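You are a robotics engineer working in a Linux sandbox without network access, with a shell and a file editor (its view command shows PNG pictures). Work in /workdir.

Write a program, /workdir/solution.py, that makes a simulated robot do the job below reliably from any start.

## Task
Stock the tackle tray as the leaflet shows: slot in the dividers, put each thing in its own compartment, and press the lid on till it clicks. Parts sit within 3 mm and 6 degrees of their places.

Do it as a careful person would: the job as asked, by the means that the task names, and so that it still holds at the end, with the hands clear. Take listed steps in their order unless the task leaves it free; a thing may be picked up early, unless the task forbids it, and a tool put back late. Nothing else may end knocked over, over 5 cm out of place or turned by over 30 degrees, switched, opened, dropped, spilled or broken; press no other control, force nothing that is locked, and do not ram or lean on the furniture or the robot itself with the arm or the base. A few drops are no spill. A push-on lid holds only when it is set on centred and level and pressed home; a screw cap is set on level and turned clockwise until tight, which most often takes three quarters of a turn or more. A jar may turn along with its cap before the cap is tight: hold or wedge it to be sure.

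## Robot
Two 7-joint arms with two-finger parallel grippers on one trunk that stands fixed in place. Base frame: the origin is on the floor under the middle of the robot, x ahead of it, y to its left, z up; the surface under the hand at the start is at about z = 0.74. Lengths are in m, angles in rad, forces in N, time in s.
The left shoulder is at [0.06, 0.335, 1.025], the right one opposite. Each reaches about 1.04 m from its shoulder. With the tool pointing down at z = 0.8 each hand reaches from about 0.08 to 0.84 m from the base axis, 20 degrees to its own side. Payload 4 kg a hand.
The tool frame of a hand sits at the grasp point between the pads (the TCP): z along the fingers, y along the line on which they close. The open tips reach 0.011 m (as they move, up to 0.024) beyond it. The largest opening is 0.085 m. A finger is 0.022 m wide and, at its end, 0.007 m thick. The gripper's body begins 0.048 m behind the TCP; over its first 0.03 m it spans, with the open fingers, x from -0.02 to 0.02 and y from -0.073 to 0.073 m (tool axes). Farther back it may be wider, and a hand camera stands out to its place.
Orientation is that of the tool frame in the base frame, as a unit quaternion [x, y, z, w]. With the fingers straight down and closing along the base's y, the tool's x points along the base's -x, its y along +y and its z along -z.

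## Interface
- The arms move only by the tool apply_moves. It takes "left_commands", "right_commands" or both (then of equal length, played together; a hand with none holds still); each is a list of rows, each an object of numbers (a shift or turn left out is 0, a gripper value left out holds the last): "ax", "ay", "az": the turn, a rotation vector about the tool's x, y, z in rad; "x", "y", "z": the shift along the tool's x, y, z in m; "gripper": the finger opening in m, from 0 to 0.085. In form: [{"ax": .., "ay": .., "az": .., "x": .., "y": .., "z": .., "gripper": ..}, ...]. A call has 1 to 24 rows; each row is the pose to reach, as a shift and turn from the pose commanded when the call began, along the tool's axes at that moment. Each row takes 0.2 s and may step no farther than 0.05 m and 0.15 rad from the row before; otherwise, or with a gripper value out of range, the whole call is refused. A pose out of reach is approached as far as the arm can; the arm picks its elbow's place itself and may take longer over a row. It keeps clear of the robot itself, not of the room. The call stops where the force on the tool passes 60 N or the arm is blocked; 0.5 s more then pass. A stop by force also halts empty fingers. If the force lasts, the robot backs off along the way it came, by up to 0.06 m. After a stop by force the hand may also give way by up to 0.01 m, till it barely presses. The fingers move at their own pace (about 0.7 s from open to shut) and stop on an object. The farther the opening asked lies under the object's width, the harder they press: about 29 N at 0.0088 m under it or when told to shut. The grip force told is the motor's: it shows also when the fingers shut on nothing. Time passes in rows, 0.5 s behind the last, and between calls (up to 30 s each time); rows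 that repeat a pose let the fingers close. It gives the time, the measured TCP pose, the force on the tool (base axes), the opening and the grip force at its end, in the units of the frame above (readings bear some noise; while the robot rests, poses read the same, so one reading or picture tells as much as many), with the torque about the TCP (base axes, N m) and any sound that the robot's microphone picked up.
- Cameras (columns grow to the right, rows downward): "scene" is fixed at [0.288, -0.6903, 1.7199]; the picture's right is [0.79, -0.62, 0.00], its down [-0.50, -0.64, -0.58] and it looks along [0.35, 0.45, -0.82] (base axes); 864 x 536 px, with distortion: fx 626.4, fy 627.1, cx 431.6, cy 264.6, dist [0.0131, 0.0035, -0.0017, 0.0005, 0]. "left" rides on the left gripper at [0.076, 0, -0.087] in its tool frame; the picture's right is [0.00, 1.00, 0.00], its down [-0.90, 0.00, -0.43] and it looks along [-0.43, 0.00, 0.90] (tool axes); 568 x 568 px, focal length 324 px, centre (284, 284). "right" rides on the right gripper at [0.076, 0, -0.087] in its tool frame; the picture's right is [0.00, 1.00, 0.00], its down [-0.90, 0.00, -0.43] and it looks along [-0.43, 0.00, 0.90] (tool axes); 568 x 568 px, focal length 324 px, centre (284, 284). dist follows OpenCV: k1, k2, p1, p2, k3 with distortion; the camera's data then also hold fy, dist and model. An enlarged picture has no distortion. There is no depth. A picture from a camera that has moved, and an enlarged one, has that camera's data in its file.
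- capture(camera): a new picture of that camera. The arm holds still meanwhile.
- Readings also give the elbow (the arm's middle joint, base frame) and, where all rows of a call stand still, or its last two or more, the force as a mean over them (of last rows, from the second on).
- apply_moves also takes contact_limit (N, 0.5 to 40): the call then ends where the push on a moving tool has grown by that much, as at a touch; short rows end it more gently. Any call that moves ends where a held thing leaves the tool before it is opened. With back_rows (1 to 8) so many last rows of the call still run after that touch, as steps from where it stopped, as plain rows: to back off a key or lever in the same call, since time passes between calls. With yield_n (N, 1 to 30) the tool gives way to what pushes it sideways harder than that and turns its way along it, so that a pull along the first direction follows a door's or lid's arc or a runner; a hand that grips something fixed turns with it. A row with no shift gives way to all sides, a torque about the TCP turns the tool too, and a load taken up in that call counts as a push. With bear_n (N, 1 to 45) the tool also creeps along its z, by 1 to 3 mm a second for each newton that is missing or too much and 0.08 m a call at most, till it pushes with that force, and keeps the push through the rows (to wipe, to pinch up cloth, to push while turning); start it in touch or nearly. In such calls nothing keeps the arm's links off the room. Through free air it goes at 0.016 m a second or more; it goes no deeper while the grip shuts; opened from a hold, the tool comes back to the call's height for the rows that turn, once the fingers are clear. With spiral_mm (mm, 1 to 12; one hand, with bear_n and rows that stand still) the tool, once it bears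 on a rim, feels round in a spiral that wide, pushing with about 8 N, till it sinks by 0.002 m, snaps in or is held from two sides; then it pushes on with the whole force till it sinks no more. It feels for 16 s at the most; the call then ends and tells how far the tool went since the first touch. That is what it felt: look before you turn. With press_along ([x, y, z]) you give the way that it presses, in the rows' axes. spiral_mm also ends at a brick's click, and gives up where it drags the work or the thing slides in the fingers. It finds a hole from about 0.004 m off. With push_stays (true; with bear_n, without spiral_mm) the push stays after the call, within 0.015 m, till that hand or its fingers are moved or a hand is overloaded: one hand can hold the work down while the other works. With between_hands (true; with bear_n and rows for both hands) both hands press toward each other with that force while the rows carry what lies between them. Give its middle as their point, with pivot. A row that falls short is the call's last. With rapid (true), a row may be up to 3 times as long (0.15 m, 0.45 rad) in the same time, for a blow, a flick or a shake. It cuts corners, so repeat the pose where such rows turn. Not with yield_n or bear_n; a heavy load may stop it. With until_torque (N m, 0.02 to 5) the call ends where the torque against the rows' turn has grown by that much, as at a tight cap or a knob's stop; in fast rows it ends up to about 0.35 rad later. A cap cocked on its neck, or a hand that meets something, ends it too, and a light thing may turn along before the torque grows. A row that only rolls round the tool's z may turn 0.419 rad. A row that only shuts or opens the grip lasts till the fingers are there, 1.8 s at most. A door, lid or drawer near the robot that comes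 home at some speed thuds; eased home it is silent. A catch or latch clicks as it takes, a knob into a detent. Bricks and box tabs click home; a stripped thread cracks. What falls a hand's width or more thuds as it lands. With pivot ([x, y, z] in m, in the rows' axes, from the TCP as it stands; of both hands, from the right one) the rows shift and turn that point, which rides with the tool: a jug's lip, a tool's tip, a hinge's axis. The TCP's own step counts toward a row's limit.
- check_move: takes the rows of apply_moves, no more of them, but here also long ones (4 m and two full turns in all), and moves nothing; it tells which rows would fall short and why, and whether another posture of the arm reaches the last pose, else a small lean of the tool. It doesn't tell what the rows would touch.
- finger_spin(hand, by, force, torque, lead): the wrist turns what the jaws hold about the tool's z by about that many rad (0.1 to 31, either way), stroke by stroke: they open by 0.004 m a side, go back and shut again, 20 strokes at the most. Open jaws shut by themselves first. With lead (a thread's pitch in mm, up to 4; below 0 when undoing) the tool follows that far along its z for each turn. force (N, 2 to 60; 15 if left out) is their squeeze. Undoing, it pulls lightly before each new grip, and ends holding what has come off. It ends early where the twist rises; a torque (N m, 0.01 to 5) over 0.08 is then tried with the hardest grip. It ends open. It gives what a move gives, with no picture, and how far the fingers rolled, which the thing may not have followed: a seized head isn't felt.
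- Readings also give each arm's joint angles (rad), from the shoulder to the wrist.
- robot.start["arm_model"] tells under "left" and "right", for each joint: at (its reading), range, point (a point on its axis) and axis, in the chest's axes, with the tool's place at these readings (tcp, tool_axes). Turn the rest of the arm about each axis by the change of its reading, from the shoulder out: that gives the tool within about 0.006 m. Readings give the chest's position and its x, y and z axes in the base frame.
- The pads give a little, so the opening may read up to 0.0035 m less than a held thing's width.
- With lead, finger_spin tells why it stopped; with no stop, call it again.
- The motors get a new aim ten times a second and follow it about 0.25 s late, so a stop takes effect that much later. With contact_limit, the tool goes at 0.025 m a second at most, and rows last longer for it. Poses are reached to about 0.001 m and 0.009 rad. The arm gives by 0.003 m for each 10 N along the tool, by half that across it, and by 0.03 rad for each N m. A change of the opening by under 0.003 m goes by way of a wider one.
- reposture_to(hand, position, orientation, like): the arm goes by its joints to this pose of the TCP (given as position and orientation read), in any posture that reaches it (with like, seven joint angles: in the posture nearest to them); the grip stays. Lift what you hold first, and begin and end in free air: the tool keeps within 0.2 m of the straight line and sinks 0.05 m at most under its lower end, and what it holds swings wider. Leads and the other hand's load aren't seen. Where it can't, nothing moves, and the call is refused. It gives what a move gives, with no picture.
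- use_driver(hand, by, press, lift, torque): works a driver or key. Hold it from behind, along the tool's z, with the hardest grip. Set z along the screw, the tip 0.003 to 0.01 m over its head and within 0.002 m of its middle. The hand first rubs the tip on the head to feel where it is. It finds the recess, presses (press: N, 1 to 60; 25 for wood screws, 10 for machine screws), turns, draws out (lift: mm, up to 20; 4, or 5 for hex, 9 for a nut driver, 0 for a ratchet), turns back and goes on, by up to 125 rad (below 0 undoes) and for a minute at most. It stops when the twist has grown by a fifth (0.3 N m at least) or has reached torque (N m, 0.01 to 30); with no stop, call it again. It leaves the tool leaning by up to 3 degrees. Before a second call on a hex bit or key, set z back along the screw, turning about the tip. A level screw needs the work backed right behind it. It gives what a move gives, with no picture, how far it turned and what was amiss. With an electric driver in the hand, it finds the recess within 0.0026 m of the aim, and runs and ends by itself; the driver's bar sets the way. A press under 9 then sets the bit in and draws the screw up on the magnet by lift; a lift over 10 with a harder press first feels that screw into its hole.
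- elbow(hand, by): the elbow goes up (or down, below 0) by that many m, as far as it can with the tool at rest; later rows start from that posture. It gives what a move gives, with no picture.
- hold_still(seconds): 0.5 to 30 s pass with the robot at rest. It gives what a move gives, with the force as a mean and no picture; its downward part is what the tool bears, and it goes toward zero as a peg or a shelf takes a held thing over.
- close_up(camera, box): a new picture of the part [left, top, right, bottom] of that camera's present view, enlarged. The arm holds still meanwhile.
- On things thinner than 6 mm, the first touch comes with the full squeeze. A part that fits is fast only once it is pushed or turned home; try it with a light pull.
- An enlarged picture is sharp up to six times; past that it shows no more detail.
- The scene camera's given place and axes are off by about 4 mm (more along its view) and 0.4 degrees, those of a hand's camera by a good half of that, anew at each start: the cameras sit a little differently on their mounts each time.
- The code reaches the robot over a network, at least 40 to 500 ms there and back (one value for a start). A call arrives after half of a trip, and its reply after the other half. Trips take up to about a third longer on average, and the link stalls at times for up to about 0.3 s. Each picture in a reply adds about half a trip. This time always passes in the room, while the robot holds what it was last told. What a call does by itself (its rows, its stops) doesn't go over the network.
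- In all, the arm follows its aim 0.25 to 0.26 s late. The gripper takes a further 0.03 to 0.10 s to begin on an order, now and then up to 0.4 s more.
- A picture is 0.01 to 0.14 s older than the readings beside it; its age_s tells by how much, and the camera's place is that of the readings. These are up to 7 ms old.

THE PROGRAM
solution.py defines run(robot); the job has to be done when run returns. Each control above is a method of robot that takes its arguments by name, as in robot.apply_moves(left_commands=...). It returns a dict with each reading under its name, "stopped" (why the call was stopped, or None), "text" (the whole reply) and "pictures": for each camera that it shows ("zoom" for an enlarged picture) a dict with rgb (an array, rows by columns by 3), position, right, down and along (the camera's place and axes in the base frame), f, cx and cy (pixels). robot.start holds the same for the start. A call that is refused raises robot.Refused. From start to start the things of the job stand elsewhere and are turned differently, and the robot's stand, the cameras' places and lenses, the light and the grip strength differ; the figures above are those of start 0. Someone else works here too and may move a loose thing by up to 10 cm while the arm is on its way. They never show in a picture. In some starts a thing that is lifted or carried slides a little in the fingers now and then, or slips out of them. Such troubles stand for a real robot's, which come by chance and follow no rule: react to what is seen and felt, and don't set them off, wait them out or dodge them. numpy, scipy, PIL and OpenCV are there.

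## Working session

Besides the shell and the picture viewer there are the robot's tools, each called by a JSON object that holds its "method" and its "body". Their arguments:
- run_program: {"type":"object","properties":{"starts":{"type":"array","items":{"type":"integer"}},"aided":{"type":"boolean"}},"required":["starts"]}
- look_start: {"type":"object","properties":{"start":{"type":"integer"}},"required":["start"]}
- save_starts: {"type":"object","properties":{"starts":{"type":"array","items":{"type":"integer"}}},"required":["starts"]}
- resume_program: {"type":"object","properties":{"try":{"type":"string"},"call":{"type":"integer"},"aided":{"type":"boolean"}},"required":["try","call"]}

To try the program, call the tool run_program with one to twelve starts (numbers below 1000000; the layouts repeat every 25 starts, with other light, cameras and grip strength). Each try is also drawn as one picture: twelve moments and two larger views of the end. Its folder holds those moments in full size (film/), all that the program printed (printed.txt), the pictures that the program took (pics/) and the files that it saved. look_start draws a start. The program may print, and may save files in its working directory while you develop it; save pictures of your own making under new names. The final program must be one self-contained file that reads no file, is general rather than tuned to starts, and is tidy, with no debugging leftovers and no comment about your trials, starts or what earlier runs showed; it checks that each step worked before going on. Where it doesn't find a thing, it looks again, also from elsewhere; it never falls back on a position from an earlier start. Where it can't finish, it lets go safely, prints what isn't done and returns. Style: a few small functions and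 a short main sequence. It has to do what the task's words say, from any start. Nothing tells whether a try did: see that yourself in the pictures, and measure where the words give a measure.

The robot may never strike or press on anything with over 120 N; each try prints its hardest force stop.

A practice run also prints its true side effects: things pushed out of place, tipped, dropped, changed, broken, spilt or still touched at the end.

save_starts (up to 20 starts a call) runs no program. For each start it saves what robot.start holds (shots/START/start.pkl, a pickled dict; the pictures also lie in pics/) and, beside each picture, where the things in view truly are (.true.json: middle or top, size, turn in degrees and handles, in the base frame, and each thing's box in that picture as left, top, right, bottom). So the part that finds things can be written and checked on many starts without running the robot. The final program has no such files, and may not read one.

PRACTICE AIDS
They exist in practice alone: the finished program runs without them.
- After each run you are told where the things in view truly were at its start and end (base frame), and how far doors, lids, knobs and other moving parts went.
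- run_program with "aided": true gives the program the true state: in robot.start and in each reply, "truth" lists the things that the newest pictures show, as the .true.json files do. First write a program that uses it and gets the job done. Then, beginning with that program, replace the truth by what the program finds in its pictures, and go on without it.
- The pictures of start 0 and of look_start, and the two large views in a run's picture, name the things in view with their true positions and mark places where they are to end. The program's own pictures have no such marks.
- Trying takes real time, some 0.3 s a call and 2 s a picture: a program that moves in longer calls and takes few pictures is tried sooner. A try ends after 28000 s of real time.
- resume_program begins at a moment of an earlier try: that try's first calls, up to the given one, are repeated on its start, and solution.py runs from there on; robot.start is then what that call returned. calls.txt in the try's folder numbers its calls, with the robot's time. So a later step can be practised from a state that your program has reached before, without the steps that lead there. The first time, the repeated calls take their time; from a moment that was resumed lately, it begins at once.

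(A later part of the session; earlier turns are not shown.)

View /workdir/view/a.jpg

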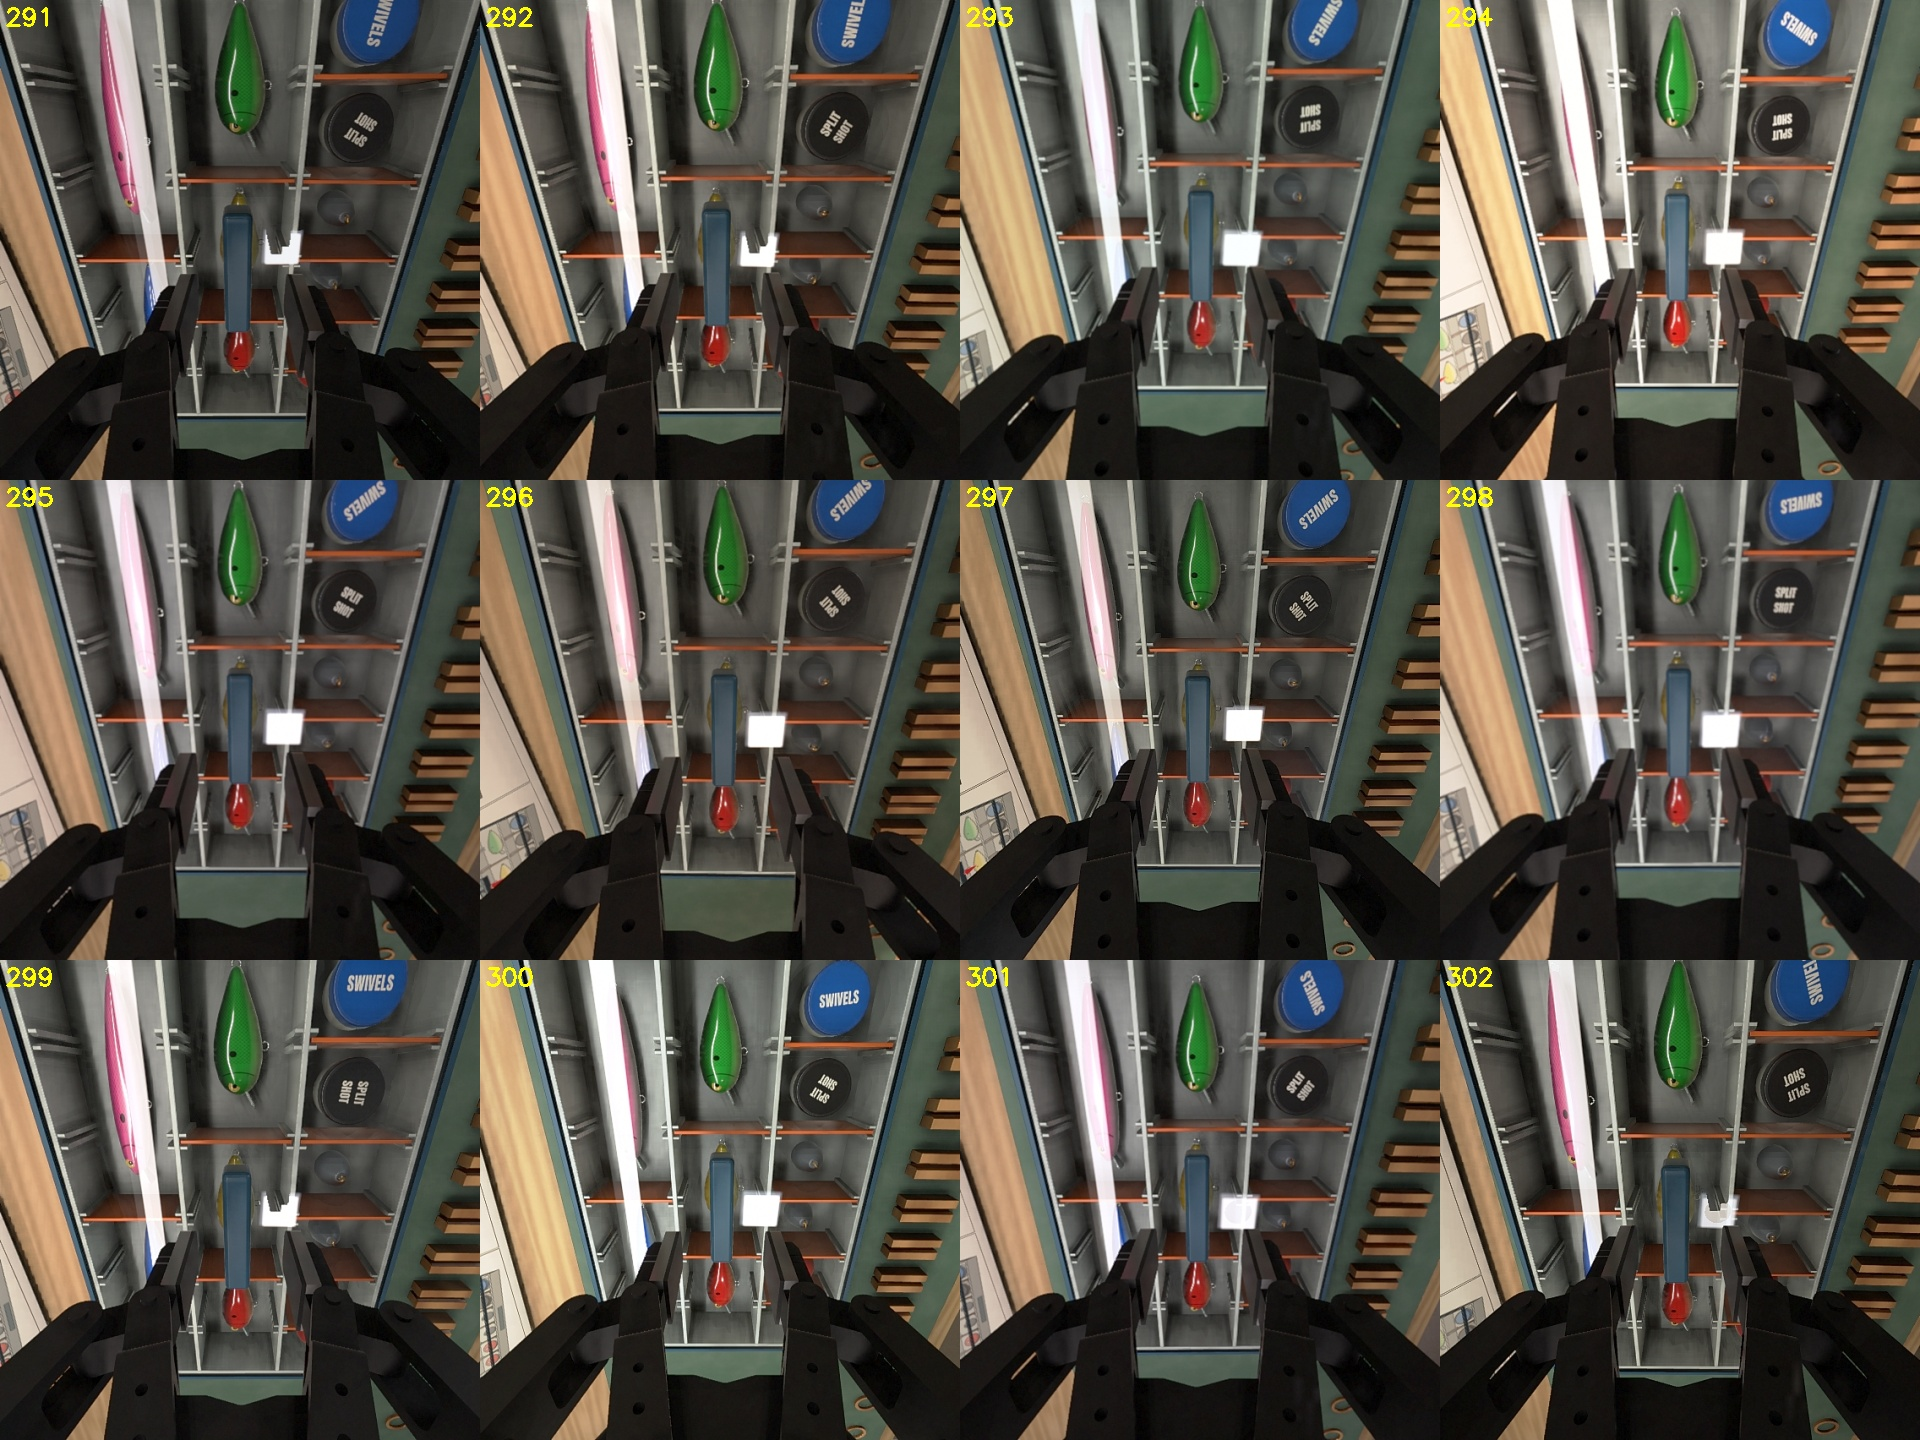

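View /workdir/runs/050_start293/film.png

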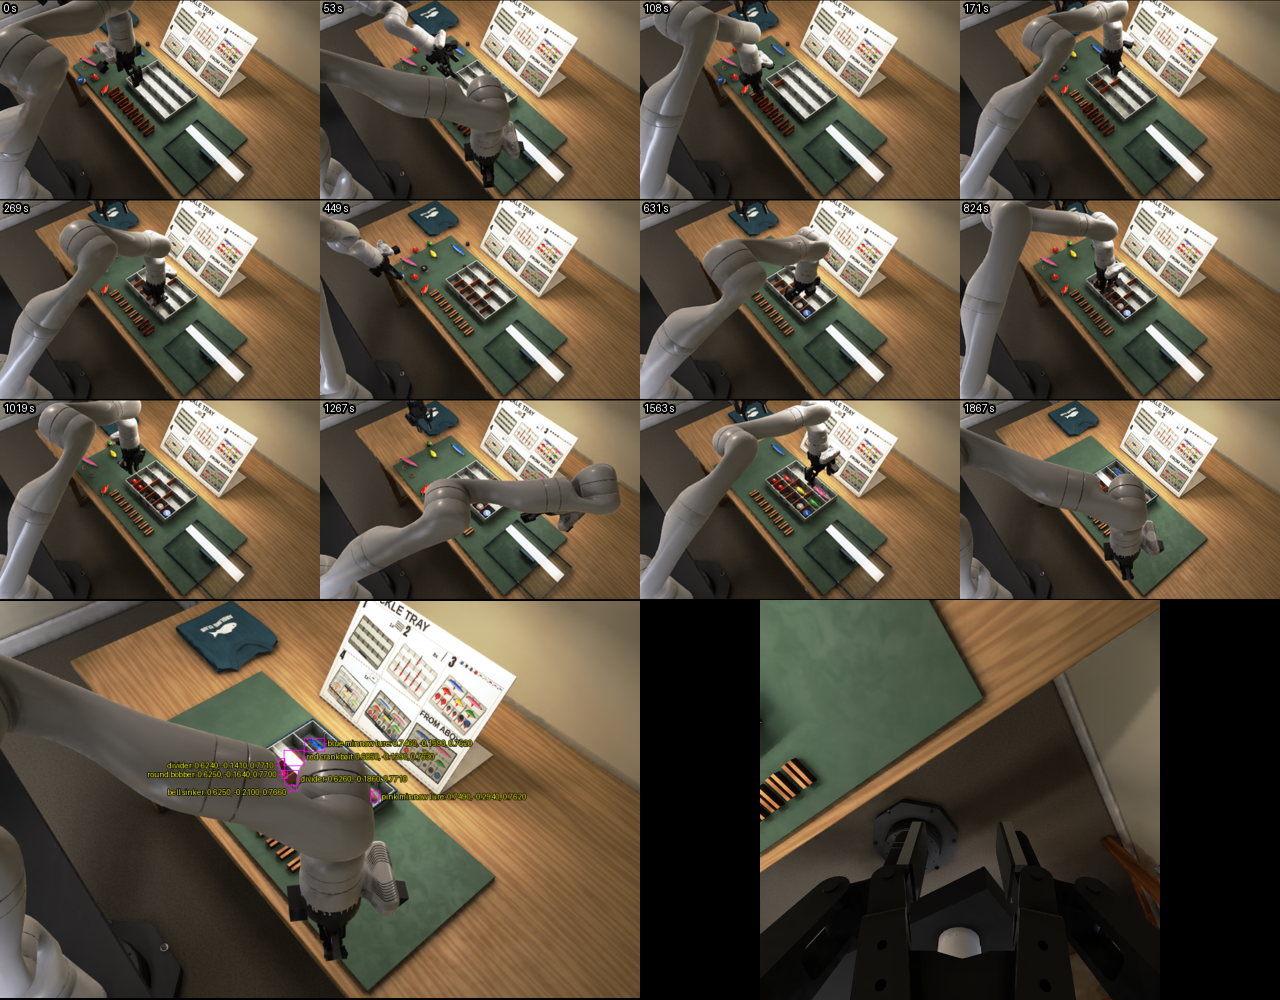

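```bash
cd /workdir && cat t41.py; timeout 560 python t41.py 050
```

```text
from tv import *
from multiprocessing import Pool
def job(run):
    R=Run(run);out=[];off.print=lambda *a:None
    B=Bench.__new__(Bench);B.tray=R.tray
    for a,b in zip(R.keys,R.keys[1:]):
        A,Bb=R.info(a),R.info(b)
        if a<100 or 'zoom' not in A[0] or 'zoom' not in Bb[0] or np.hypot(*np.subtract(A[1],Bb[1]))>25 or b-a<2: continue
        p=frame(np.r_[np.add(A[1],Bb[1])/2e3,.76])
        th=next((t for t in leaflet() if t.houses(B.tray,p)),None)
        if th is None or sys.argv[2:] and sys.argv[2] not in th.name: continue
        views=[R.view(a),R.view(b)]
        try: B.tray=B.refit_tray(*views)
        except Trouble: continue
        th.pose,ag=search_lying(views,th.shape,th.colour,(B.tray@th.place)[:3,3],(FLOOR,FLOOR));th.measure(B.tray)
        d=(between(B.tray,th.pose)[:3]-th.place[:3,3])*1e3
        out.append((run,th.name,a,d,np.degrees(th.error[1]),ag.mean()))
    return out
O=sum(Pool(2).map(job,[os.path.basename(r) for r in sorted(glob.glob(f'runs/{sys.argv[1]}_*'))]),[])
if not sys.argv[2:]: pickle.dump(O,open(f't41_{sys.argv[1]}.pkl','wb'))
for run in sorted({o[0] for o in O}):
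    print(run[-3:],' | '.join(t.name[:3]+t.name.split()[1][0]+' '+' > '.join(f'{o[3][0]:.1f},{o[3][1]:.1f}'+(f'@{o[4]:.0f}' if o[4]>3 else '') for o in O if o[:2]==(run,t.name)) for t in leaflet()))
291 blum -0.1,0.9 > -0.3,0.1 | pinm 0.1,-0.9 > 0.2,-1.0 | redc -1.1,0.7 > -1.3,0.4 | yelc -1.2,-0.7 > -1.2,-0.9 | grec -1.1,-0.1 > -1.2,0.2 | firb 0.5,-0.3 > 0.2,-0.5@3 | secb 1.2,0.8 > 1.4,0.8 | firs 0.3,-0.0 > 0.1,-0.0 | secs 0.5,0.7 > 0.3,0.7 | spls -0.5,-0.8 | swip -0.2,0.0
292 blum 0.1,-0.5 > 0.2,-0.7 | pinm -0.3,-0.8 > -0.5,-0.5 | redc 1.7,-0.4 > 1.6,-0.8 | yelc 0.1,0.8 > 0.2,1.1 | grec -0.3,2.4 > -0.3,0.5 > -0.8,-0.9 > -1.0,-0.9 | firb -0.4,-0.6 > -0.7,-0.3 | secb 0.1,-0.7 > -0.1,-0.6 | firs -0.4,-0.7 > -0.6,-0.8 | secs -0.2,-0.9 > -0.3,-0.8 | spls -0.6,-0.9 > -0.8,-0.8 | swip 6.1,-1.6 > 0.1,-0.3 > -0.2,-0.3 > -0.1,-0.2
293 blum -0.3,-0.4 > -0.4,-0.2 | pinm -0.7,-0.5 > -0.7,-0.4 | redc -0.6,0.3 > -0.6,0.8 | yelc -1.0,-0.3 > -0.7,-0.3 | grec 0.1,-0.6 > -0.1,-0.5 | firb 4.3,-1.1 > 3.3,-0.8 > 3.1,-0.8 > 2.8,0.2 > 0.4,1.9 > 1.7,2.5 > 2.7,2.6 > 1.4,3.2 > -0.2,4.0 > 1.3,4.1 > 2.3,4.3 > 1.5,4.0 > 0.5,2.6 > 0.3,3.2 > 1.4,2.7 > 1.2,3.0 > 2.2,2.9 > 2.4,2.8 | secb -0.3,0.3 > -0.0,0.5 | firs -0.1,-1.1 > -0.1,-1.1 | secs 0.1,-1.0 > 0.1,-1.0 | spls -0.6,4.7 > -0.8,0.0 > -1.0,-0.9 > -0.9,-0.9 | swip -2.6,0.1 > -2.5,0.2 > -0.6,0.2 > -0.7,0.3
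294 blum -1.4,-0.7 | pinm -0.3,-0.6 | redc 0.1,0.4 | yelc -1.1,-0.2 | grec 0.2,-0.1 | firb 0.4,-0.4 | secb 0.9,-0.2 | firs -0.1,-1.9 | secs 1.0,-1.0 | spls -0.6,0.8 | swip 0.1,5.0 > -1.4,-0.5 > -1.8,-0.3
295 blum -0.2,-0.4 | pinm -1.2,-0.7@3 | redc 1.3,-1.6 > 1.1,-1.8 > 0.2,-0.5 | yelc -0.6,0.3 | grec -0.3,0.1 | firb -1.9,-0.4 | secb  | firs  | secs  | spls  | swip 
296 blum -0.2,-0.4 > -0.2,-0.7 | pinm 0.4,0.3@4 > -0.0,0.3 | redc -1.0,-0.1 > -1.0,-0.4 | yelc -1.3,0.3 > -1.3,0.0 | grec 2.1,-0.3 > -1.1,-0.6 > -1.3,-1.3 > -1.5,-1.2 > -1.2,-3.2 > -1.4,-4.3 > -0.4,-3.5 > 0.2,-3.3@4 > -0.1,-1.0@4 > -0.2,-0.2@5 | firb 0.3,1.3 > 0.1,1.1 | secb -0.1,0.6 > -0.3,0.4 | firs -0.4,0.6 > -0.5,0.7 | secs -0.8,-0.9 > -0.6,-1.0 | spls 4.6,-5.1 > -0.3,-0.2 > -0.2,-0.8 > -0.2,-0.8 | swip -0.3,-0.4 > 0.7,-0.6
297 blum 1.0,-0.6 > 0.9,-0.7 | pinm 0.1,-0.7 > 0.1,-0.7@3 | redc 1.0,-0.0 > 1.2,0.4 | yelc -0.5,1.1 > -0.5,1.2 | grec -0.8,0.9 > -0.8,0.7 | firb 0.3,-0.2 > -0.3,0.1 | secb 0.8,1.0 > 0.5,1.3 | firs 1.0,-0.7 > 0.6,-0.7 | secs 0.3,0.5 > 0.1,0.5 | spls -3.6,-0.0 > 0.0,0.1 > 0.4,0.3 > -0.3,0.1 | swip -0.7,3.1 > 0.0,-0.4 > -0.1,-0.2 > -0.4,-0.2
298 blum -0.1,-0.2 > -0.1,-0.2 | pinm 0.5,-1.1 > 0.2,-1.5 | redc 0.1,0.0 > 0.1,-0.3 | yelc -0.2,-0.9 > -0.2,-0.9 | grec -1.3,0.8 > -1.2,1.0 | firb 0.3,-1.6 > 0.4,-1.6 | secb 0.7,0.5 > 0.6,0.6 | firs -0.5,-0.3 | secs 0.3,-0.1 | spls -1.1,-0.1 | swip -2.0,-0.2
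299 blum -0.8,0.2 | pinm -0.1,-0.3 | redc 0.2,0.3 | yelc 0.9,0.4 | grec -0.7,-0.7 | firb -0.1,-0.7 | secb 0.5,1.3 | firs 0.2,-0.4 | secs 1.0,1.1 | spls 4.9,0.2 > 4.5,0.6 > 0.9,0.2 | swip 1.3,0.1
300 blum 0.9,0.8 | pinm 1.3,-1.5 | redc 0.4,-0.3 | yelc -1.7,-1.0 > -0.8,-1.3 > -0.4,-0.7 | grec 0.1,-0.1 | firb 0.8,-0.3 | secb -0.6,0.4 | firs 1.0,-0.2 | secs 2.2,0.1 > -0.0,0.5 | spls 2.2,-1.1 > 0.0,-0.2 > -0.1,-0.6 | swip -1.0,0.8
301 blum -0.5,-1.0 > -1.0,-1.0 | pinm -0.1,-1.8 > -0.4,-1.3@3 | redc 1.0,1.6 > 0.9,1.0 | yelc 0.9,0.4 > 0.6,0.6 | grec -0.3,0.8 > -0.2,0.9 | firb 0.8,-0.8 > 0.3,-0.9 | secb 0.3,-0.8 > 0.1,-0.9 | firs 0.3,0.3 > 0.1,0.2 | secs 0.2,0.1 > -0.1,0.0 | spls 5.8,-0.9 > 0.2,-0.2 > 0.3,-0.4 > -0.5,-0.4 | swip 0.4,-0.4 > 0.2,-0.3
302 blum 0.8,-0.7 > 0.3,-1.3 | pinm -2.6,-1.8 > -3.1,-1.6 > -0.1,-2.4 > -0.1,0.1@3 > -1.4,0.4 > -1.9,0.9@5 > -2.0,1.0 > 1.7,-0.8@3 > -1.9,0.3 > -2.6,0.5 > -3.3,1.0 > -0.0,-1.8 > -0.3,-0.5@3 > -0.9,0.2 | redc -1.9,-1.2 > -1.1,-1.6 > 0.3,-0.1 > 1.0,-0.4 | yelc 0.6,-0.5 > 1.1,-0.4 | grec -1.5,-0.6 > -1.4,-0.8 | firb 0.1,-0.5 > 0.1,-0.5 | secb 0.3,-0.7 > 0.1,-0.5 | firs -1.6,1.5 > -0.7,-0.1 > -0.2,-0.2 | secs -0.3,-2.1 > -1.2,0.1 > -0.9,0.1 | spls -1.3,-1.2 > -1.3,-1.3 | swip 2.1,5.0 > -0.8,1.2 > -0.4,0.2 > -0.5,0.1
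```

```bash
cd /workdir && sed -n 1380,1943p solution.py
```

```text
        """The lowest and the highest ground on which the thing may be lying."""
        if self.bench.in_tray(thing.pose):
            return FLOOR, FLOOR
        points = np.r_[thing.shape.hull, skin(thing.shape.hull, 50)[:, :3]]
        heights = self.grid.read(self.ground, placed(thing.pose, points + 0.006 * unit(points)))
        return min(heights.min(), MAT), min(heights.max(), MAT + 0.012)

    def close_views(self, pose, size, slant):
        """Two enlarged views of a place from opposite sides; in the tray, they look along the lanes."""
        point, views = pose[:3, 3], []
        arm = self.bench.arm_for(point)
        twists = np.array([1.57, -1.57]) - bearing(point - arm.shoulder) if self.bench.in_tray(pose) else np.array([1.9, -1.9])
        for twist in sorted(twists, key=lambda twist: -twist * arm.roll(arm.aim)):
            arm.face(point, 0.19, twist, slant)
            views.append(arm.snap(point, size))
        return views

    def inspect(self, thing):
        """Measure a thing's pose in two close views; tells whether it is there."""
        point, inside = thing.pose[:3, 3], self.bench.in_tray(thing.pose)
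        views = self.close_views(thing.pose, np.ptp(thing.shape.hull, axis=0).max() + 0.08, -0.27 if inside else -0.35)
        pose, agreement = search_lying(views, thing.shape, thing.colour, point, self.ground_under(thing))
        if agreement.mean() < 0.75 and thing.colour != "lead":       # it may have come to rest on top of something
            perched = search_lying(views, thing.shape, thing.colour, point, (MAT, RIM))
            if perched[1].mean() > agreement.mean() + 0.1:
                pose, agreement = perched
        if agreement.mean() < 0.52 or agreement[:, 1].mean() < 0.66:
            return False
        thing.pose = pose
        if inside:
            self.bench.tray = self.bench.refit_tray(*views)
        return True

    def rummage(self, thing):
        """Look down into the compartments round a thing's last place; tells whether it lies in one."""
        bench, others = self.bench, [other for other in self.things if other is not thing]
        hosts = [host for host in self.things if host.houses(bench.tray, thing.pose, margin=0.03)]
        for host in sorted(hosts, key=lambda host: apart(bench.tray @ host.place, thing.pose)[0]):
            half = np.ptp(host.compartment, axis=0) / 2
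            views = self.close_views(bench.tray @ host.place, 2 * half[1] + 0.07, -0.15)
            bench.tray = bench.refit_tray(*views)
            middle = bench.tray @ frame(host.compartment.mean(0) * [1, 1, 0])
            pose, agreement = search_compartment(views, thing.shape, thing.colour, middle, half)
            if (agreement.mean(0) > (0.15, 0.62)).all() and not any(other.covers(pose[:3, 3]) for other in others):
                thing.pose = pose
                return True
        return False

    def host_of(self, thing):
        """The thing in whose compartment it lies, if any. Two things that are alike may trade compartments."""
        host = next((other for other in self.things if other.houses(self.bench.tray, thing.pose)), None)
        if host and host.shape is thing.shape and host.colour == thing.colour and not host.done:
            thing.span, host.span = host.span, thing.span
            return thing
        return host


# ---------------------------------------------------------------- moving the tackle

LANE_GAP = 0.028                  # the widest opening at which the fingers go freely into a lane
ALLEY = TRAY_HALF + 0.028         # how far from the tray's middle things are carried round it


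class Relief:
    """Heights of all that a hand has to clear when it moves one thing."""

    def __init__(self, tackle, thing):
        tray, self.grid = tackle.bench.tray, tackle.grid
        ground = self.grid.fill(tackle.ground.copy(), placed(tray, TRAY_RIM), RIM)
        for other in {thing, *tackle.things}:
            if other is thing or other.houses(tray, thing.pose):
                self.grid.fill(ground, placed(tray, other.compartment), FLOOR)
        for ribs in placed(tray, RIBS):
            self.grid.fill(ground, ribs, RIM)
        self.solid = np.maximum(ground, tackle.heights(set(tackle.things) - {thing}))
        self.roomy = morph(np.maximum(self.solid, tackle.clutter * np.float32(MAT + 0.012)), cv2.MORPH_DILATE, 11)

    def overlap(self, poses, gap):
        """How far the hand would have to rise to clear what is solid, and to have room to spare."""
        boxes = np.array(hand_boxes(gap))
        parts = [(boxes[:, None] + boxes[:, :, None]) / 2, np.linspace(boxes[2:4, ::2], boxes[2:4, 1::2], 7),
                 np.linspace(boxes[:2, 1::4], boxes[:2, 3::4], 5), np.linspace(boxes[2:4, 1::4], boxes[2:4, 3::4], 9)]
        points = np.unique(np.concatenate([part.reshape(-1, 3) for part in parts]).round(4), axis=0)
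        points = points @ poses[:, :3, :3].transpose(0, 2, 1) + poses[:, None, :3, 3]
        return [np.maximum((self.grid.read(heights, points) - points[..., 2]).max(1) + 0.0012, 0) for heights in (self.solid, self.roomy)]

    def sweep(self, poses, gap, width):
        """The same for fingers that shut from the gap to that width."""
        return np.max([self.overlap(poses, step) for step in np.linspace(gap, width, 2 + int((gap - width) / 0.015))], axis=0)

    def distances(self):
        """From either shoulder to each cell."""
        return np.array([np.linalg.norm((self.grid.points(0) - shoulder)[..., :2], axis=2) for shoulder in SHOULDER.values()])

    def way_out(self, thing):
        """The short, unobstructed way along the ground that gives a thing the most room, within reach."""
        corners = placed(thing.pose, thing.shape.hull)
        free = self.roomy < corners[:, 2].min() + 0.006
        room = self.grid.cell * (np.minimum(ndimage.distance_transform_edt(free), 30) - 5 * ndimage.distance_transform_edt(~free))
        merit = room - 2 * np.maximum(self.distances().min(0) - 0.8, 0)
        return max(np.pad(0.025 * COMPASS, ((0, 0), (0, 1))),
                   key=lambda way: sum(self.grid.read(merit, corners + part * way).sum() for part in (0.3, 0.6, 1)))

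    def free_spot(self):
        """A point of the mat with room round it, in reach of both arms."""
        points = self.grid.points(MAT)
        room = ndimage.distance_transform_edt(abs(self.roomy - MAT) < 0.001) * self.grid.cell
        stretch = self.distances().max(0)
        merit = np.minimum(room, 0.07) - 0.02 * stretch - 2 * np.maximum(stretch - 0.68, 0)
        return points[np.unravel_index(merit.argmax(), merit.shape)]


@dataclass
class Move:
    cost: float
    arm: Arm
    gap: float
    pick: np.ndarray
    put: np.ndarray


def attitudes(heading):
    """Tool axes for headings all round, with every lean across and along the fingers."""
    angles = itertools.product(heading + np.arange(24) * np.pi / 12, np.linspace(-0.45, 0.45, 19), np.linspace(-1, 1, 21))
    return Rotation.from_euler("ZXY", list(angles)).as_matrix() @ attitude(0)


def awkwardness(arm, poses):
    return 2 * poses[:, 2, 0] ** 2 + 5 * poses[:, 2, 1] ** 2 + 20 * np.maximum(arm.stretch(poses) - 0.7, 0)


def grasps(arm, relief, shape, point, axes, gap):
    """The tool poses that can straddle a shape's grip point, raised clear of what lies around, and their costs."""
    poses = pinch(point + shape.depth * axes[:, :, 2], axes, shape.width)
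    poses = poses[arm.serves(poses)]
    lift, roomy = relief.sweep(poses, gap, shape.width)
    poses[:, 2, 3] += lift
    loss = (lift[:, None] * abs(poses[:, 2, :3]) / [0.01, 0.003, shape.depth]).max(1)      # of the pads' hold on the point
    costs = 5 * loss ** 2 + np.minimum(roomy - lift, 0.015) / 0.006 + awkwardness(arm, poses) + 0.02 * arm.roll(poses) ** 2
    return poses[loss < 0.9], costs[loss < 0.9]


def picks(bench, arm, relief, thing):
    """The ways for an arm to take a thing: tool poses, costs and openings, cheapest first."""
    shape, point, axis, inside, found = thing.shape, thing.grip, thing.axis, bench.in_tray(thing.pose), []
    gaps = shape.width + np.array([0.004, 0.008, 0.014] + [0.026, 0.044] * (not shape.round))
    if inside:
        aside = between(bench.tray, frame(point))[0]
        point = point + np.clip(LANE * round(aside / LANE) - aside, -0.002, 0.002) * bench.tray[:3, 0]
        gaps[0] = min(gaps[0], LANE_GAP)
        if shape is POT and thing.oblong:       # there is room only to pinch it above its middle
            shape, point = replace(shape, width=LANE_GAP), point + 0.011 * Z
    axes = attitudes(bearing(axis if abs(axis[2]) < 0.998 else bench.tray[:, 0]))
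    body = (placed(thing.pose, skin(shape.hull, 150)[:, :3]) - point) @ axes
    breadth = 2 * (abs(body[..., 1]) * (abs(body[..., 0]) < 0.012)).max(1)       # of what comes between the fingers
    for gap in gaps:
        square = (abs(axes[:, :, 1] @ axis) < 0.07) | (inside and shape is BOBBER if shape.round else breadth < gap - 0.005)
        poses, costs = grasps(arm, relief, shape, point, axes[square], gap)
        costs += 0.008 / max(gap - shape.width, 0.004) + 35 * (gap - shape.width) + 12 * abs(poses[:, :3, 1] @ axis)
        costs += sum(2 * ((poses * old)[:, :3, :3].sum((1, 2)) > 2.5) for old in thing.botched)
        found.append((poses, costs, np.full(len(costs), gap)))
    poses, costs, gaps = map(np.concatenate, zip(*found))
    best = np.argsort(costs)[:1500]
    return poses[best], costs[best], gaps[best]


def moves_into_tray(arm, relief, thing, place, poses, costs, gaps):
    """The best ways to lay the thing straight into its place, the fingers closing across the lane."""
    holds = np.linalg.inv(thing.pose) @ poses
    for side in (1, -1):
        spin = wrap(side * np.pi / 2 - bearing(holds[:, :, 1]))
        puts = place @ frame(axes=turn(spin[:, None] * Z)) @ holds
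        fits = arm.serves(puts) & (relief.overlap(puts, min(thing.shape.width, 0.024))[0] < 0.003)
        total = costs + 10 * awkwardness(arm, puts) + 0.5 * (puts[:, 1, 0] * arm.shoulder[1] < 0)
        total = np.where(fits & (thing.shape.round | (abs(spin) < 0.07)), total, np.inf)
        best = total.argmin()
        yield Move(total[best], arm, gaps[best], poses[best], puts[best])


def moves_onto_mat(arm, relief, thing, spot, poses, costs, gaps):
    """The best way to lay the thing on the free spot, as near to right way up as one move can bring it."""
    shape = thing.shape
    point = spot + (shape.grip[2] - shape.hull[:, 2].min()) * Z
    puts, put_costs = grasps(arm, relief, shape, point, attitudes(0), shape.width + 0.006)
    length = np.ptp(shape.hull[:, 0])
    beds = point + np.linspace(-0.6, 0.6, 7)[:, None, None] * length * unit(np.cross(Z, puts[:, :3, 1]))
    put_costs += 4 * (abs(relief.grid.read(relief.roomy, beds) - MAT) > 0.001).sum(0)
    held = np.linalg.inv(poses) @ thing.pose
    ahead, aside, up = (held[:, :3, k] @ puts[:, 2, :3].T for k in range(3))
    if shape.round:
        amiss = 15 * np.arctan2(np.hypot(ahead, aside), up)
    else:
        pitch = np.arctan2(abs(ahead), np.hypot(aside, up))
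        amiss = 15 * np.arctan2(abs(aside), up) + 17 * pitch + 1 - held[:, :3, 0] @ puts[:, 1, :3].T
    total = costs[:, None] + put_costs + amiss + 2 * thing.moves + 3
    if total.size:
        pick, put = np.unravel_index(total.argmin(), total.shape)
        rise = max(MAT - foot(shape, puts[put] @ held[pick]), -0.003)
        yield Move(total.min(), arm, gaps[pick], poses[pick], shifted(puts[put], rise * Z))


def moves_for(bench, relief, thing, spot=None):
    for arm in (bench.left, bench.right):
        ways = picks(bench, arm, relief, thing)
        if len(ways[0]):
            yield from moves_into_tray(arm, relief, thing, bench.tray @ thing.place, *ways)
            if spot is not None:
                yield from moves_onto_mat(arm, relief, thing, spot, *ways)


def plan(tackle, thing):
    """The cheapest move that brings the thing into its place or nearer to that, if there is any."""
    bench, relief = tackle.bench, Relief(tackle, thing)
    spot = relief.free_spot()
    handy = replace(thing, pose=frame(spot - thing.shape.hull[:, 2].min() * Z, thing.place[:3, :3]))
    onward = min([30] + [move.cost for move in moves_for(bench, relief, handy)])       # saved by going straight in
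    moves = [replace(move, cost=move.cost - onward * bench.in_tray(move.put)) for move in moves_for(bench, relief, thing, spot)]
    return min((move for move in moves if move.cost < np.inf), key=lambda move: move.cost, default=None)


def track(views, thing, expected, leeway):
    """The thing's pose near the expected one, and how well it agrees with the views."""
    def prior(poses):
        steps = np.linalg.inv(expected) @ poses
        steps = np.c_[steps[:, :3, 3], Rotation.from_matrix(steps[:, :3, :3]).as_rotvec()] / leeway
        return 0.03 * np.log1p(steps ** 2).sum(1)

    poses = np.r_[expected[None], jiggled(expected[None], 2 * np.array(leeway), 300)]
    pose, agreement = search(views, thing.shape, thing.colour, poses, leeway, prior, 20)
    return pose, agreement.mean()


def pick_up(bench, thing, move, width):
    """Take the thing, after a last look from just above it; gives its pose in the tool's frame."""
    arm, inside = move.arm, bench.in_tray(thing.pose)
    bench.make_way(arm, thing.pose[:3, 3])
    hover, near = (move.pick @ frame(-short * Z) for short in (0.045 if inside else 0.03, 0.008))
    arm.travel(hover, gap=move.gap)
    arm.home_in(hover)
    if not inside:
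        pose, agreement = track([arm.snap()], thing, thing.pose, [0.002] * 3 + [0.03] * 3)
        if (agreement < 0.35 or apart(pose, thing.pose)[0] > 0.004) and not thing.doubted:
            thing.doubted = True
            raise Trouble(f"the {thing.name} has moved")
    elif arm.feel(near):
        arm.home_in(near)
    thing.doubted = False
    arm.take(move.pick, width, flat=thing.shape is PLATE and width > 0.01)
    return centred(np.linalg.inv(arm.pose) @ thing.pose)


def centred(held):
    """The pads draw what they hold to the middle between them."""
    return shifted(held, -held[1, 3] * Y)


def aim_at_place(bench, thing, move, held):
    """Measure how the thing sits in the fingers; gives the tool pose that lays it in its place."""
    arm = move.arm
    views = bench.two_views(arm, (arm.pose @ held)[:3, 3], 0.15)
    pose, _ = track(views, thing, arm.pose @ held, [0.003] * 3 + [0.06] * 3)
    held, place = centred(np.linalg.inv(arm.pose) @ pose), bench.tray @ thing.place
    laid = move.put @ held
    amiss = swing(laid[:3, 2], Z) if thing.shape.round else turn_of(place @ np.linalg.inv(laid))
    put = move.put @ frame(axes=turn(np.clip(amiss @ move.put[:3, :3], [-0.02, -0.2, -0.1], [0.02, 0.2, 0.1])))
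    put = shifted(put, (place - put @ held)[:3, 3])
    if thing.shape is POT:        # the fingers cannot follow it down, so it drops the last bit
        put[2, 3] = RIM + tip_length(arm.gap) - 0.004
    if thing.shape is CRANKBAIT:  # the backs of the fingers have to pass the ribs of the unused slot
        ahead = (placed(put, np.outer((-0.012, 0.016), Z)) - place[:3, 3]) @ place[:3, 0]
        put = shifted(put, np.clip(0.0125 - ahead.min(), 0, 0.008) * place[:3, 0])
    return put


def lift_inward(bench, arm):
    """Lift a thing that was taken near the table's edge up and away from that edge."""
    inward = min(-0.16 - between(bench.tray, arm.aim)[0], 0.05)
    if inward > 0.015:
        up = shifted(arm.aim, 0.027 * Z)
        arm.move(up, arm.eased(shifted(up, inward * (X + Z))), pace=0.025, rest=0)


def bring_round(bench, arm, thing, goal):
    """Carry a thing round the tray and in by its own lane, not over the other compartments."""
    start, (x, y) = arm.aim, between(bench.tray, arm.aim)[:2]
    if thing.lane < 0:
        corners = [(-ALLEY[0], ALLEY[1])] * int(x > -ALLEY[0] and y > TRAY_HALF[1]) + [(-ALLEY[0], thing.place[1, 3])]
    else:
        corners = [(-ALLEY[0], ALLEY[1])] * int(x < 0 and y < TRAY_HALF[1]) + [(thing.place[0, 3], ALLEY[1])]
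    if bench.in_tray(start) or x > -TRAY_HALF[0] and y < TRAY_HALF[1]:
        return arm.travel(goal)
    points = np.r_[start[None, :3, 3], placed(bench.tray, np.pad(corners, ((0, 0), (0, 1)))), goal[None, :3, 3]] * [1, 1, 0]
    run = np.r_[0, np.cumsum(np.linalg.norm(np.diff(points, axis=0), axis=1))]
    angles = arm.angles(start) + np.outer(np.minimum(run / run[-2], 1), arm.angles(goal) - arm.angles(start))
    route = [frame(point + (TRAVEL - 0.015) * Z, attitude(angle[0], angle[1:])) for point, angle in zip(points, angles)]
    arm.move(*map(arm.eased, route), goal)


def lay_in_tray(bench, thing, move, held):
    arm = move.arm
    bring_round(bench, arm, thing, shifted(move.put, 0.052 * Z))
    for _ in range(3):
        put = aim_at_place(bench, thing, move, held)
        arm.move(shifted(put, 0.045 * Z), pace=0.005)
        arm.home_in(shifted(put, 0.045 * Z), 0.0005)
        if arm.lower(put, -0.004) < 0.006:
            arm.home_in(shifted(put, 0.004 * Z))
            arm.lower(put, 0.002)
        if (arm.pose - put)[2, 3] < 0.006:
            thing.pose = bench.tray @ thing.place
            return arm.release(thing.shape.opening)
        arm.move(shifted(arm.aim, (put[2, 3] + 0.052 - arm.aim[2, 3]) * Z), pace=0.008)
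    raise Trouble(f"the {thing.name} does not go down into its compartment")


def lay_on_mat(bench, thing, move, held):
    arm = move.arm
    bench.make_way(arm, move.put[:3, 3])
    arm.travel(shifted(move.put, 0.02 * Z))
    if arm.lower(move.put, 0.008) > 0.01:
        raise Trouble("something lies in the way on the mat")
    thing.pose = arm.pose @ held
    arm.release(arm.gap + 0.009)


def carry(bench, thing, move, width):
    thing.botched += (move.pick,)
    held = pick_up(bench, thing, move, width)
    try:
        if thing.shape is not PLATE:            # till the dividers are in, they stand in the way
            lift_inward(bench, move.arm)
        (lay_in_tray if bench.in_tray(move.put) else lay_on_mat)(bench, thing, move, held)
    except Slip:
        thing.pose = move.arm.pose @ held
        thing.pose[2, 3] = MAT + 0.01
        raise
    thing.botched = ()


def press_and_draw(arm, pose, gap, strokes):
    """Set the finger tips on a thing's back, at that pose of the tool, and lead it through (shift, turn) from there."""
    arm.travel(shifted(pose, 0.025 * Z), gap=gap)
    arm.home_in(shifted(pose, 0.025 * Z))
    arm.feel(shifted(pose, -0.012 * Z), limit=2, pace=0.002)
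    touch = arm.pose
    if (touch - pose)[2, 3] < 0.006:
        for way, angle in strokes:
            arm.slide(shifted(spun(touch, angle), way))
    arm.move(arm.eased(shifted(arm.aim, 0.04 * Z)), pace=0.008, rest=0)


def way_to(thing, point, place):
    """How far a point of the thing has to go, and the thing to turn, for it to lie along the lane at that place."""
    cramped = thing.shape.round and np.linalg.norm((place - thing.pose)[:2, 3]) > 0.004
    angle = wrap(2 * (bearing(place[:, 0]) - bearing(thing.axis))) / 2 if thing.oblong and not cramped else 0
    return (place[:3, 3] + turn(angle * Z) @ (point - thing.pose[:3, 3]) - point) * [1, 1, 0], angle


def drag(tackle, thing, host):
    """Draw a thing into the host's place, or with no host into the open, between the finger tips if there is room."""
    shape, arm, relief, ways = thing.shape, tackle.bench.arm_for(thing.grip), Relief(tackle, thing), []
    top = np.r_[thing.grip[:2], placed(thing.pose, shape.hull)[:, 2].max()]
    way, angle = way_to(thing, top, tackle.bench.tray @ host.place) if host else (relief.way_out(thing), 0)
    axis = thing.axis if thing.oblong else 0.15 * np.cross(Z, unit(way))
    axes = attitudes(bearing(axis if thing.oblong else tackle.bench.tray[:, 0]))
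    breadth = 0.004 if shape is PLATE and abs(thing.pose[2, 2]) < 0.99 else np.ptp(shape.hull[:, 1])
    for gap, offset in itertools.product(breadth * np.array([0.7, 0.5, 0.37, 0]), (0, 0.003, 0.006)):
        ahead = axes[:, :, 0] * [1, 1, 0] * (axes[:, :, 0] @ unit(way))[:, None] if gap else unit(way)
        poses = pinch(top + offset * ahead - low_corner(axes), axes, gap)
        poses = poses[arm.serves(poses) & arm.serves(spun(poses, angle)) & (abs(poses[:, 2, 1]) < 0.25)]
        poses = poses[abs(poses[:, 2, 0]) < (0.05 if gap and offset else 1)]
        costs = np.dot((1000, 60 if host else 200), relief.overlap(poses, gap)) + 10 * awkwardness(arm, poses)
        costs += 3 * abs(poses[:, :3, 1] @ axis) + 0.02 * arm.roll(poses) ** 2
        ways += zip(costs + 60 * offset - 100 * gap + (gap == 0), poses, itertools.repeat(gap))
    if not ways:
        raise Trouble(f"the {thing.name} is out of reach")
    press_and_draw(arm, *min(ways, key=lambda way: way[0])[1:], [(way, angle)])


def shunt(bench, lure, host):
    """Work a lure away from a lane's wall in strokes to and fro; drawn straight sideways, it would roll."""
    arm, target, gap = bench.arm_for(lure.grip), bench.tray @ host.place, 0.012
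    crest = placed(lure.pose, 0.006 * X) + lure.shape.hull[:, 2].max() * Z
    way, angle = way_to(lure, crest, target)
    along, aside = target[:3, :2].T * (way @ target[:3, :2])[:, None]
    strokes = [(along + k / 6 * aside + 0.008 * (-1) ** k * target[:3, 0], k / 6 * angle) for k in range(1, 7)]
    axes = arm.eased(frame(crest + 0.04 * Z, attitude(bearing(bench.tray[:, 0]) - angle)))[:3, :3]
    press_and_draw(arm, pinch(crest + 0.25 * aside, axes, gap), gap, strokes + [(way, angle)])


def advance(tackle, thing, patience):
    """Look at a thing and make one move with it, unless it is in its place or a move costs more than the patience."""
    bench = tackle.bench
    if thing.pose is None or not (tackle.inspect(thing) or tackle.rummage(thing)):
        tackle.seek(thing)
        thing.waits = thing.pose is None
        return
    host = tackle.host_of(thing)
    thing.measure(bench.tray)
    allowed = TOLERANCE * (0.65 if thing.corrections < 4 else 0.85, 0.85)
    if host is thing and ((thing.error < allowed).all() or thing.corrections > 7):
        thing.done = True
        return
    thing.corrections += host is thing
    move = plan(tackle, thing)
    thing.waits = not bench.in_tray(thing.pose) and (move.cost if move else np.inf) > patience
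    if thing.waits:
        return
    thing.moves += 1
    lies_flat = host is thing and thing.pose[2, 2] > np.cos(allowed[1]) and thing.error[1] < np.pi / 2
    if move and (thing.shape is SINKER or not lies_flat):
        carry(bench, thing, move, thing.shape.width)
    elif host and not thing.shape.round and abs(between(bench.tray @ host.place, frame(thing.grip))[1]) > 0.008:
        shunt(bench, thing, host)
    else:
        drag(tackle, thing, host)


def stow(tackle, thing, patience):
    """Work on one thing until it is in its place or had better wait for more room."""
    thing.waits = False
    for spent in range(10):
        if thing.done or thing.waits or thing.searches > 6:
            return
        tackle.bench.attempt(advance, tackle, thing, patience - 2 * spent, tries=1)


def stock(tackle):
    """Bring the things into their places, the easy ones first. After any mishap, look them all over again."""
    bench = tackle.bench
    if not bench.attempt(tackle.chart):
        return
    for _ in range(3):
        mishaps = bench.mishaps
        for thing in tackle.things:
            thing.done = False
        for patience, thing in itertools.product((12, 27, np.inf), reversed(tackle.things)):
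            stow(tackle, thing, patience)
        if bench.mishaps == mishaps:
            return


# ---------------------------------------------------------------- the lid
# Its frame lies in the middle of the underside of its skirt, with y along the handle.

LID_HALF, LID_TOP, HANDLE_TOP = np.array([0.0944, 0.1394]), 0.0098, 0.028
LID_CORNERS = np.c_[LID_HALF * [(1, 1), (-1, 1), (-1, -1), (1, -1)], [LID_TOP] * 4]
LID_FRAME = along_lines([(0.98 * a + 0.02 * b, 0.02 * a + 0.98 * b) for a, b in zip(LID_CORNERS, np.roll(LID_CORNERS, 1, 0))], 0.004)
LID = box((*-LID_HALF - 0.0013, 0), (*LID_HALF + 0.0013, LID_TOP))
LID_PLACE = frame(-0.007 * Z)
HANDLE = along_lines([[(x, -0.03, HANDLE_TOP), (x, 0.03, HANDLE_TOP)] for x in (-0.003, 0, 0.003)], 0.004)


def navy(rgb):
    """How much bluer than the mat and the wood each pixel is."""
    red, green, blue = np.moveaxis(rgb, -1, 0)
    return np.maximum(100 * (blue - np.maximum(red, 0.5 * (red + green))) / (cv2.blur(green, (15, 15)) + 15), 0)


def match_lid(view, pose, reach):
    return match_strips(view, navy(view.rgb), pose, LID_FRAME, 0.0026, reach, 1.0)


def match_lid_outline(view, pose, reach):
    return match_outline(view, navy(view.rgb), pose, LID, reach, 1.0)


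def fit_lid(views, pose):
    leeway = [0.007] * 3 + [0.05] * 3
    pose, count = fit_pose(match_lid, views, pose, leeway, (0.01, 0.005, 0.002))
    if count < 50:
        raise Trouble("the lid is not where it was")
    return fit_pose(match_lid_outline, views, pose, leeway, (0.003, 0.001))[0]


def spot_lid(view, z):
    grid = Grid(view.pose[:3, 3], 0.4, 0.002)
    points = grid.points(z + LID_TOP)
    response = np.minimum(sample(navy(view.rgb), view.project(points)) / 20, 1) * view.shows(points)
    response = cv2.morphologyEx(response, cv2.MORPH_TOPHAT, np.ones((13, 13)))
    return find_pattern(grid, response, z, np.r_[LID_FRAME[0], HANDLE[0]], np.radians(np.arange(-90, 90, 1.5)))


def find_lid(bench):
    arm = bench.right
    for x, y in ((-0.1, -0.36), (-0.05, -0.1), (-0.1, -0.55), (0.05, -0.4)):
        arm.face(placed(bench.tray, (x, y, 0)), 0.34, slant=-0.2)
        view = arm.snap()
        pose, score = max((spot_lid(view, z) for z in np.linspace(MAT, RIM, 3)), key=lambda found: found[1])
        if score > 0.25:
            views = []
            for twist in (1.2, -1.2):
                arm.face(pose[:3, 3], 0.28, twist, -0.35)
                views.append(arm.snap())
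            return fit_lid(views, pose)
    raise Trouble("the lid was not found")


def take_lid(bench):
    """Pinch the lid's handle; gives the tool's pose in the lid's frame."""
    arm, hold = bench.right, pinch(0.0135 * Z, attitude(-np.pi / 2), 0.014)
    pose = find_lid(bench)
    grasp = min((nudged(pose @ hold, [0, 0, 0, 0, 0, half]) for half in (0, np.pi)), key=lambda grasp: abs(arm.roll(grasp)))
    arm.travel(shifted(grasp, 0.025 * Z), gap=0.04)
    arm.home_in(shifted(grasp, 0.025 * Z))
    view = arm.snap()
    if np.median(sample(navy(view.rgb), view.project(placed(pose, HANDLE[0])))) < 12:
        raise Trouble("the lid has moved")
    arm.take(grasp, 0.014)
    return hold


def set_lid_on(bench, hold):
    """Lower the lid, centred and level, until its skirt is round the rim."""
    arm = bench.right
    arm.travel(bench.tray @ frame(0.03 * Z) @ hold)
    for aside in 0.0012 * np.array([0 * X, 0 * X, Y, -Y, X, -X]):
        arm.move(bench.tray @ frame(0.012 * Z) @ hold, pace=0.005)
        expected = arm.pose @ np.linalg.inv(hold)
        hold = np.linalg.inv(fit_lid(bench.two_views(arm, expected[:3, 3], 0.3), expected)) @ arm.pose
        above = bench.tray @ frame(aside + 0.005 * Z) @ hold
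        arm.home_in(above, 0.0004)
        arm.feel(above, shifted(above, -0.02 * Z), limit=5, pace=0.001)
        if (arm.pose - bench.tray @ hold)[2, 3] < -0.0045:
            return
    raise Trouble("the lid does not go over the rim")


def close_lid(bench):
    arm = bench.right
    bench.watch(arm.other)
    set_lid_on(bench, take_lid(bench))
    for force in (22, 30, 38):
        arm.feel(shifted(arm.aim, -0.02 * Z), limit=force, pace=0.001)
        if clicked := any(sound in arm.reply["text"] for sound in ("snap", "click")):
            break
    arm.release(0.04)
    pose = fit_lid(bench.two_views(arm, bench.tray[:3, 3], 0.3), bench.tray @ LID_PLACE)
    if not clicked or (apart(pose, bench.tray @ LID_PLACE) > TOLERANCE).any():
        raise Trouble("the lid has not clicked home")


# ---------------------------------------------------------------- the job

def do_job(bench):
    """Work through the leaflet's steps; gives what is left undone."""
    if not bench.attempt(bench.calibrate):
        return "the dividers, the tackle and the lid"
    tackle = Tackle(bench)
    for count in range(len(SLOTS)):
        if not bench.attempt(slot_divider, tackle, count, tries=8):
            return f"{len(SLOTS) - count} of the dividers, the tackle and the lid"
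    stock(tackle)
    if missing := [thing.name for thing in tackle.things if not thing.done]:
        return f"the {', the '.join(missing)} and the lid"
    undone = [f"the exact placing of the {thing.name}" for thing in tackle.things if (thing.error > TOLERANCE).any()]
    return " and ".join(undone + ["the lid"] * (not bench.attempt(close_lid, bench)))


def run(robot):
    bench = Bench(robot)
    undone = do_job(bench)
    bench.attempt(bench.withdraw)
    print(f"Not done: {undone}." if undone else "The tray is stocked and its lid has clicked on.")
```

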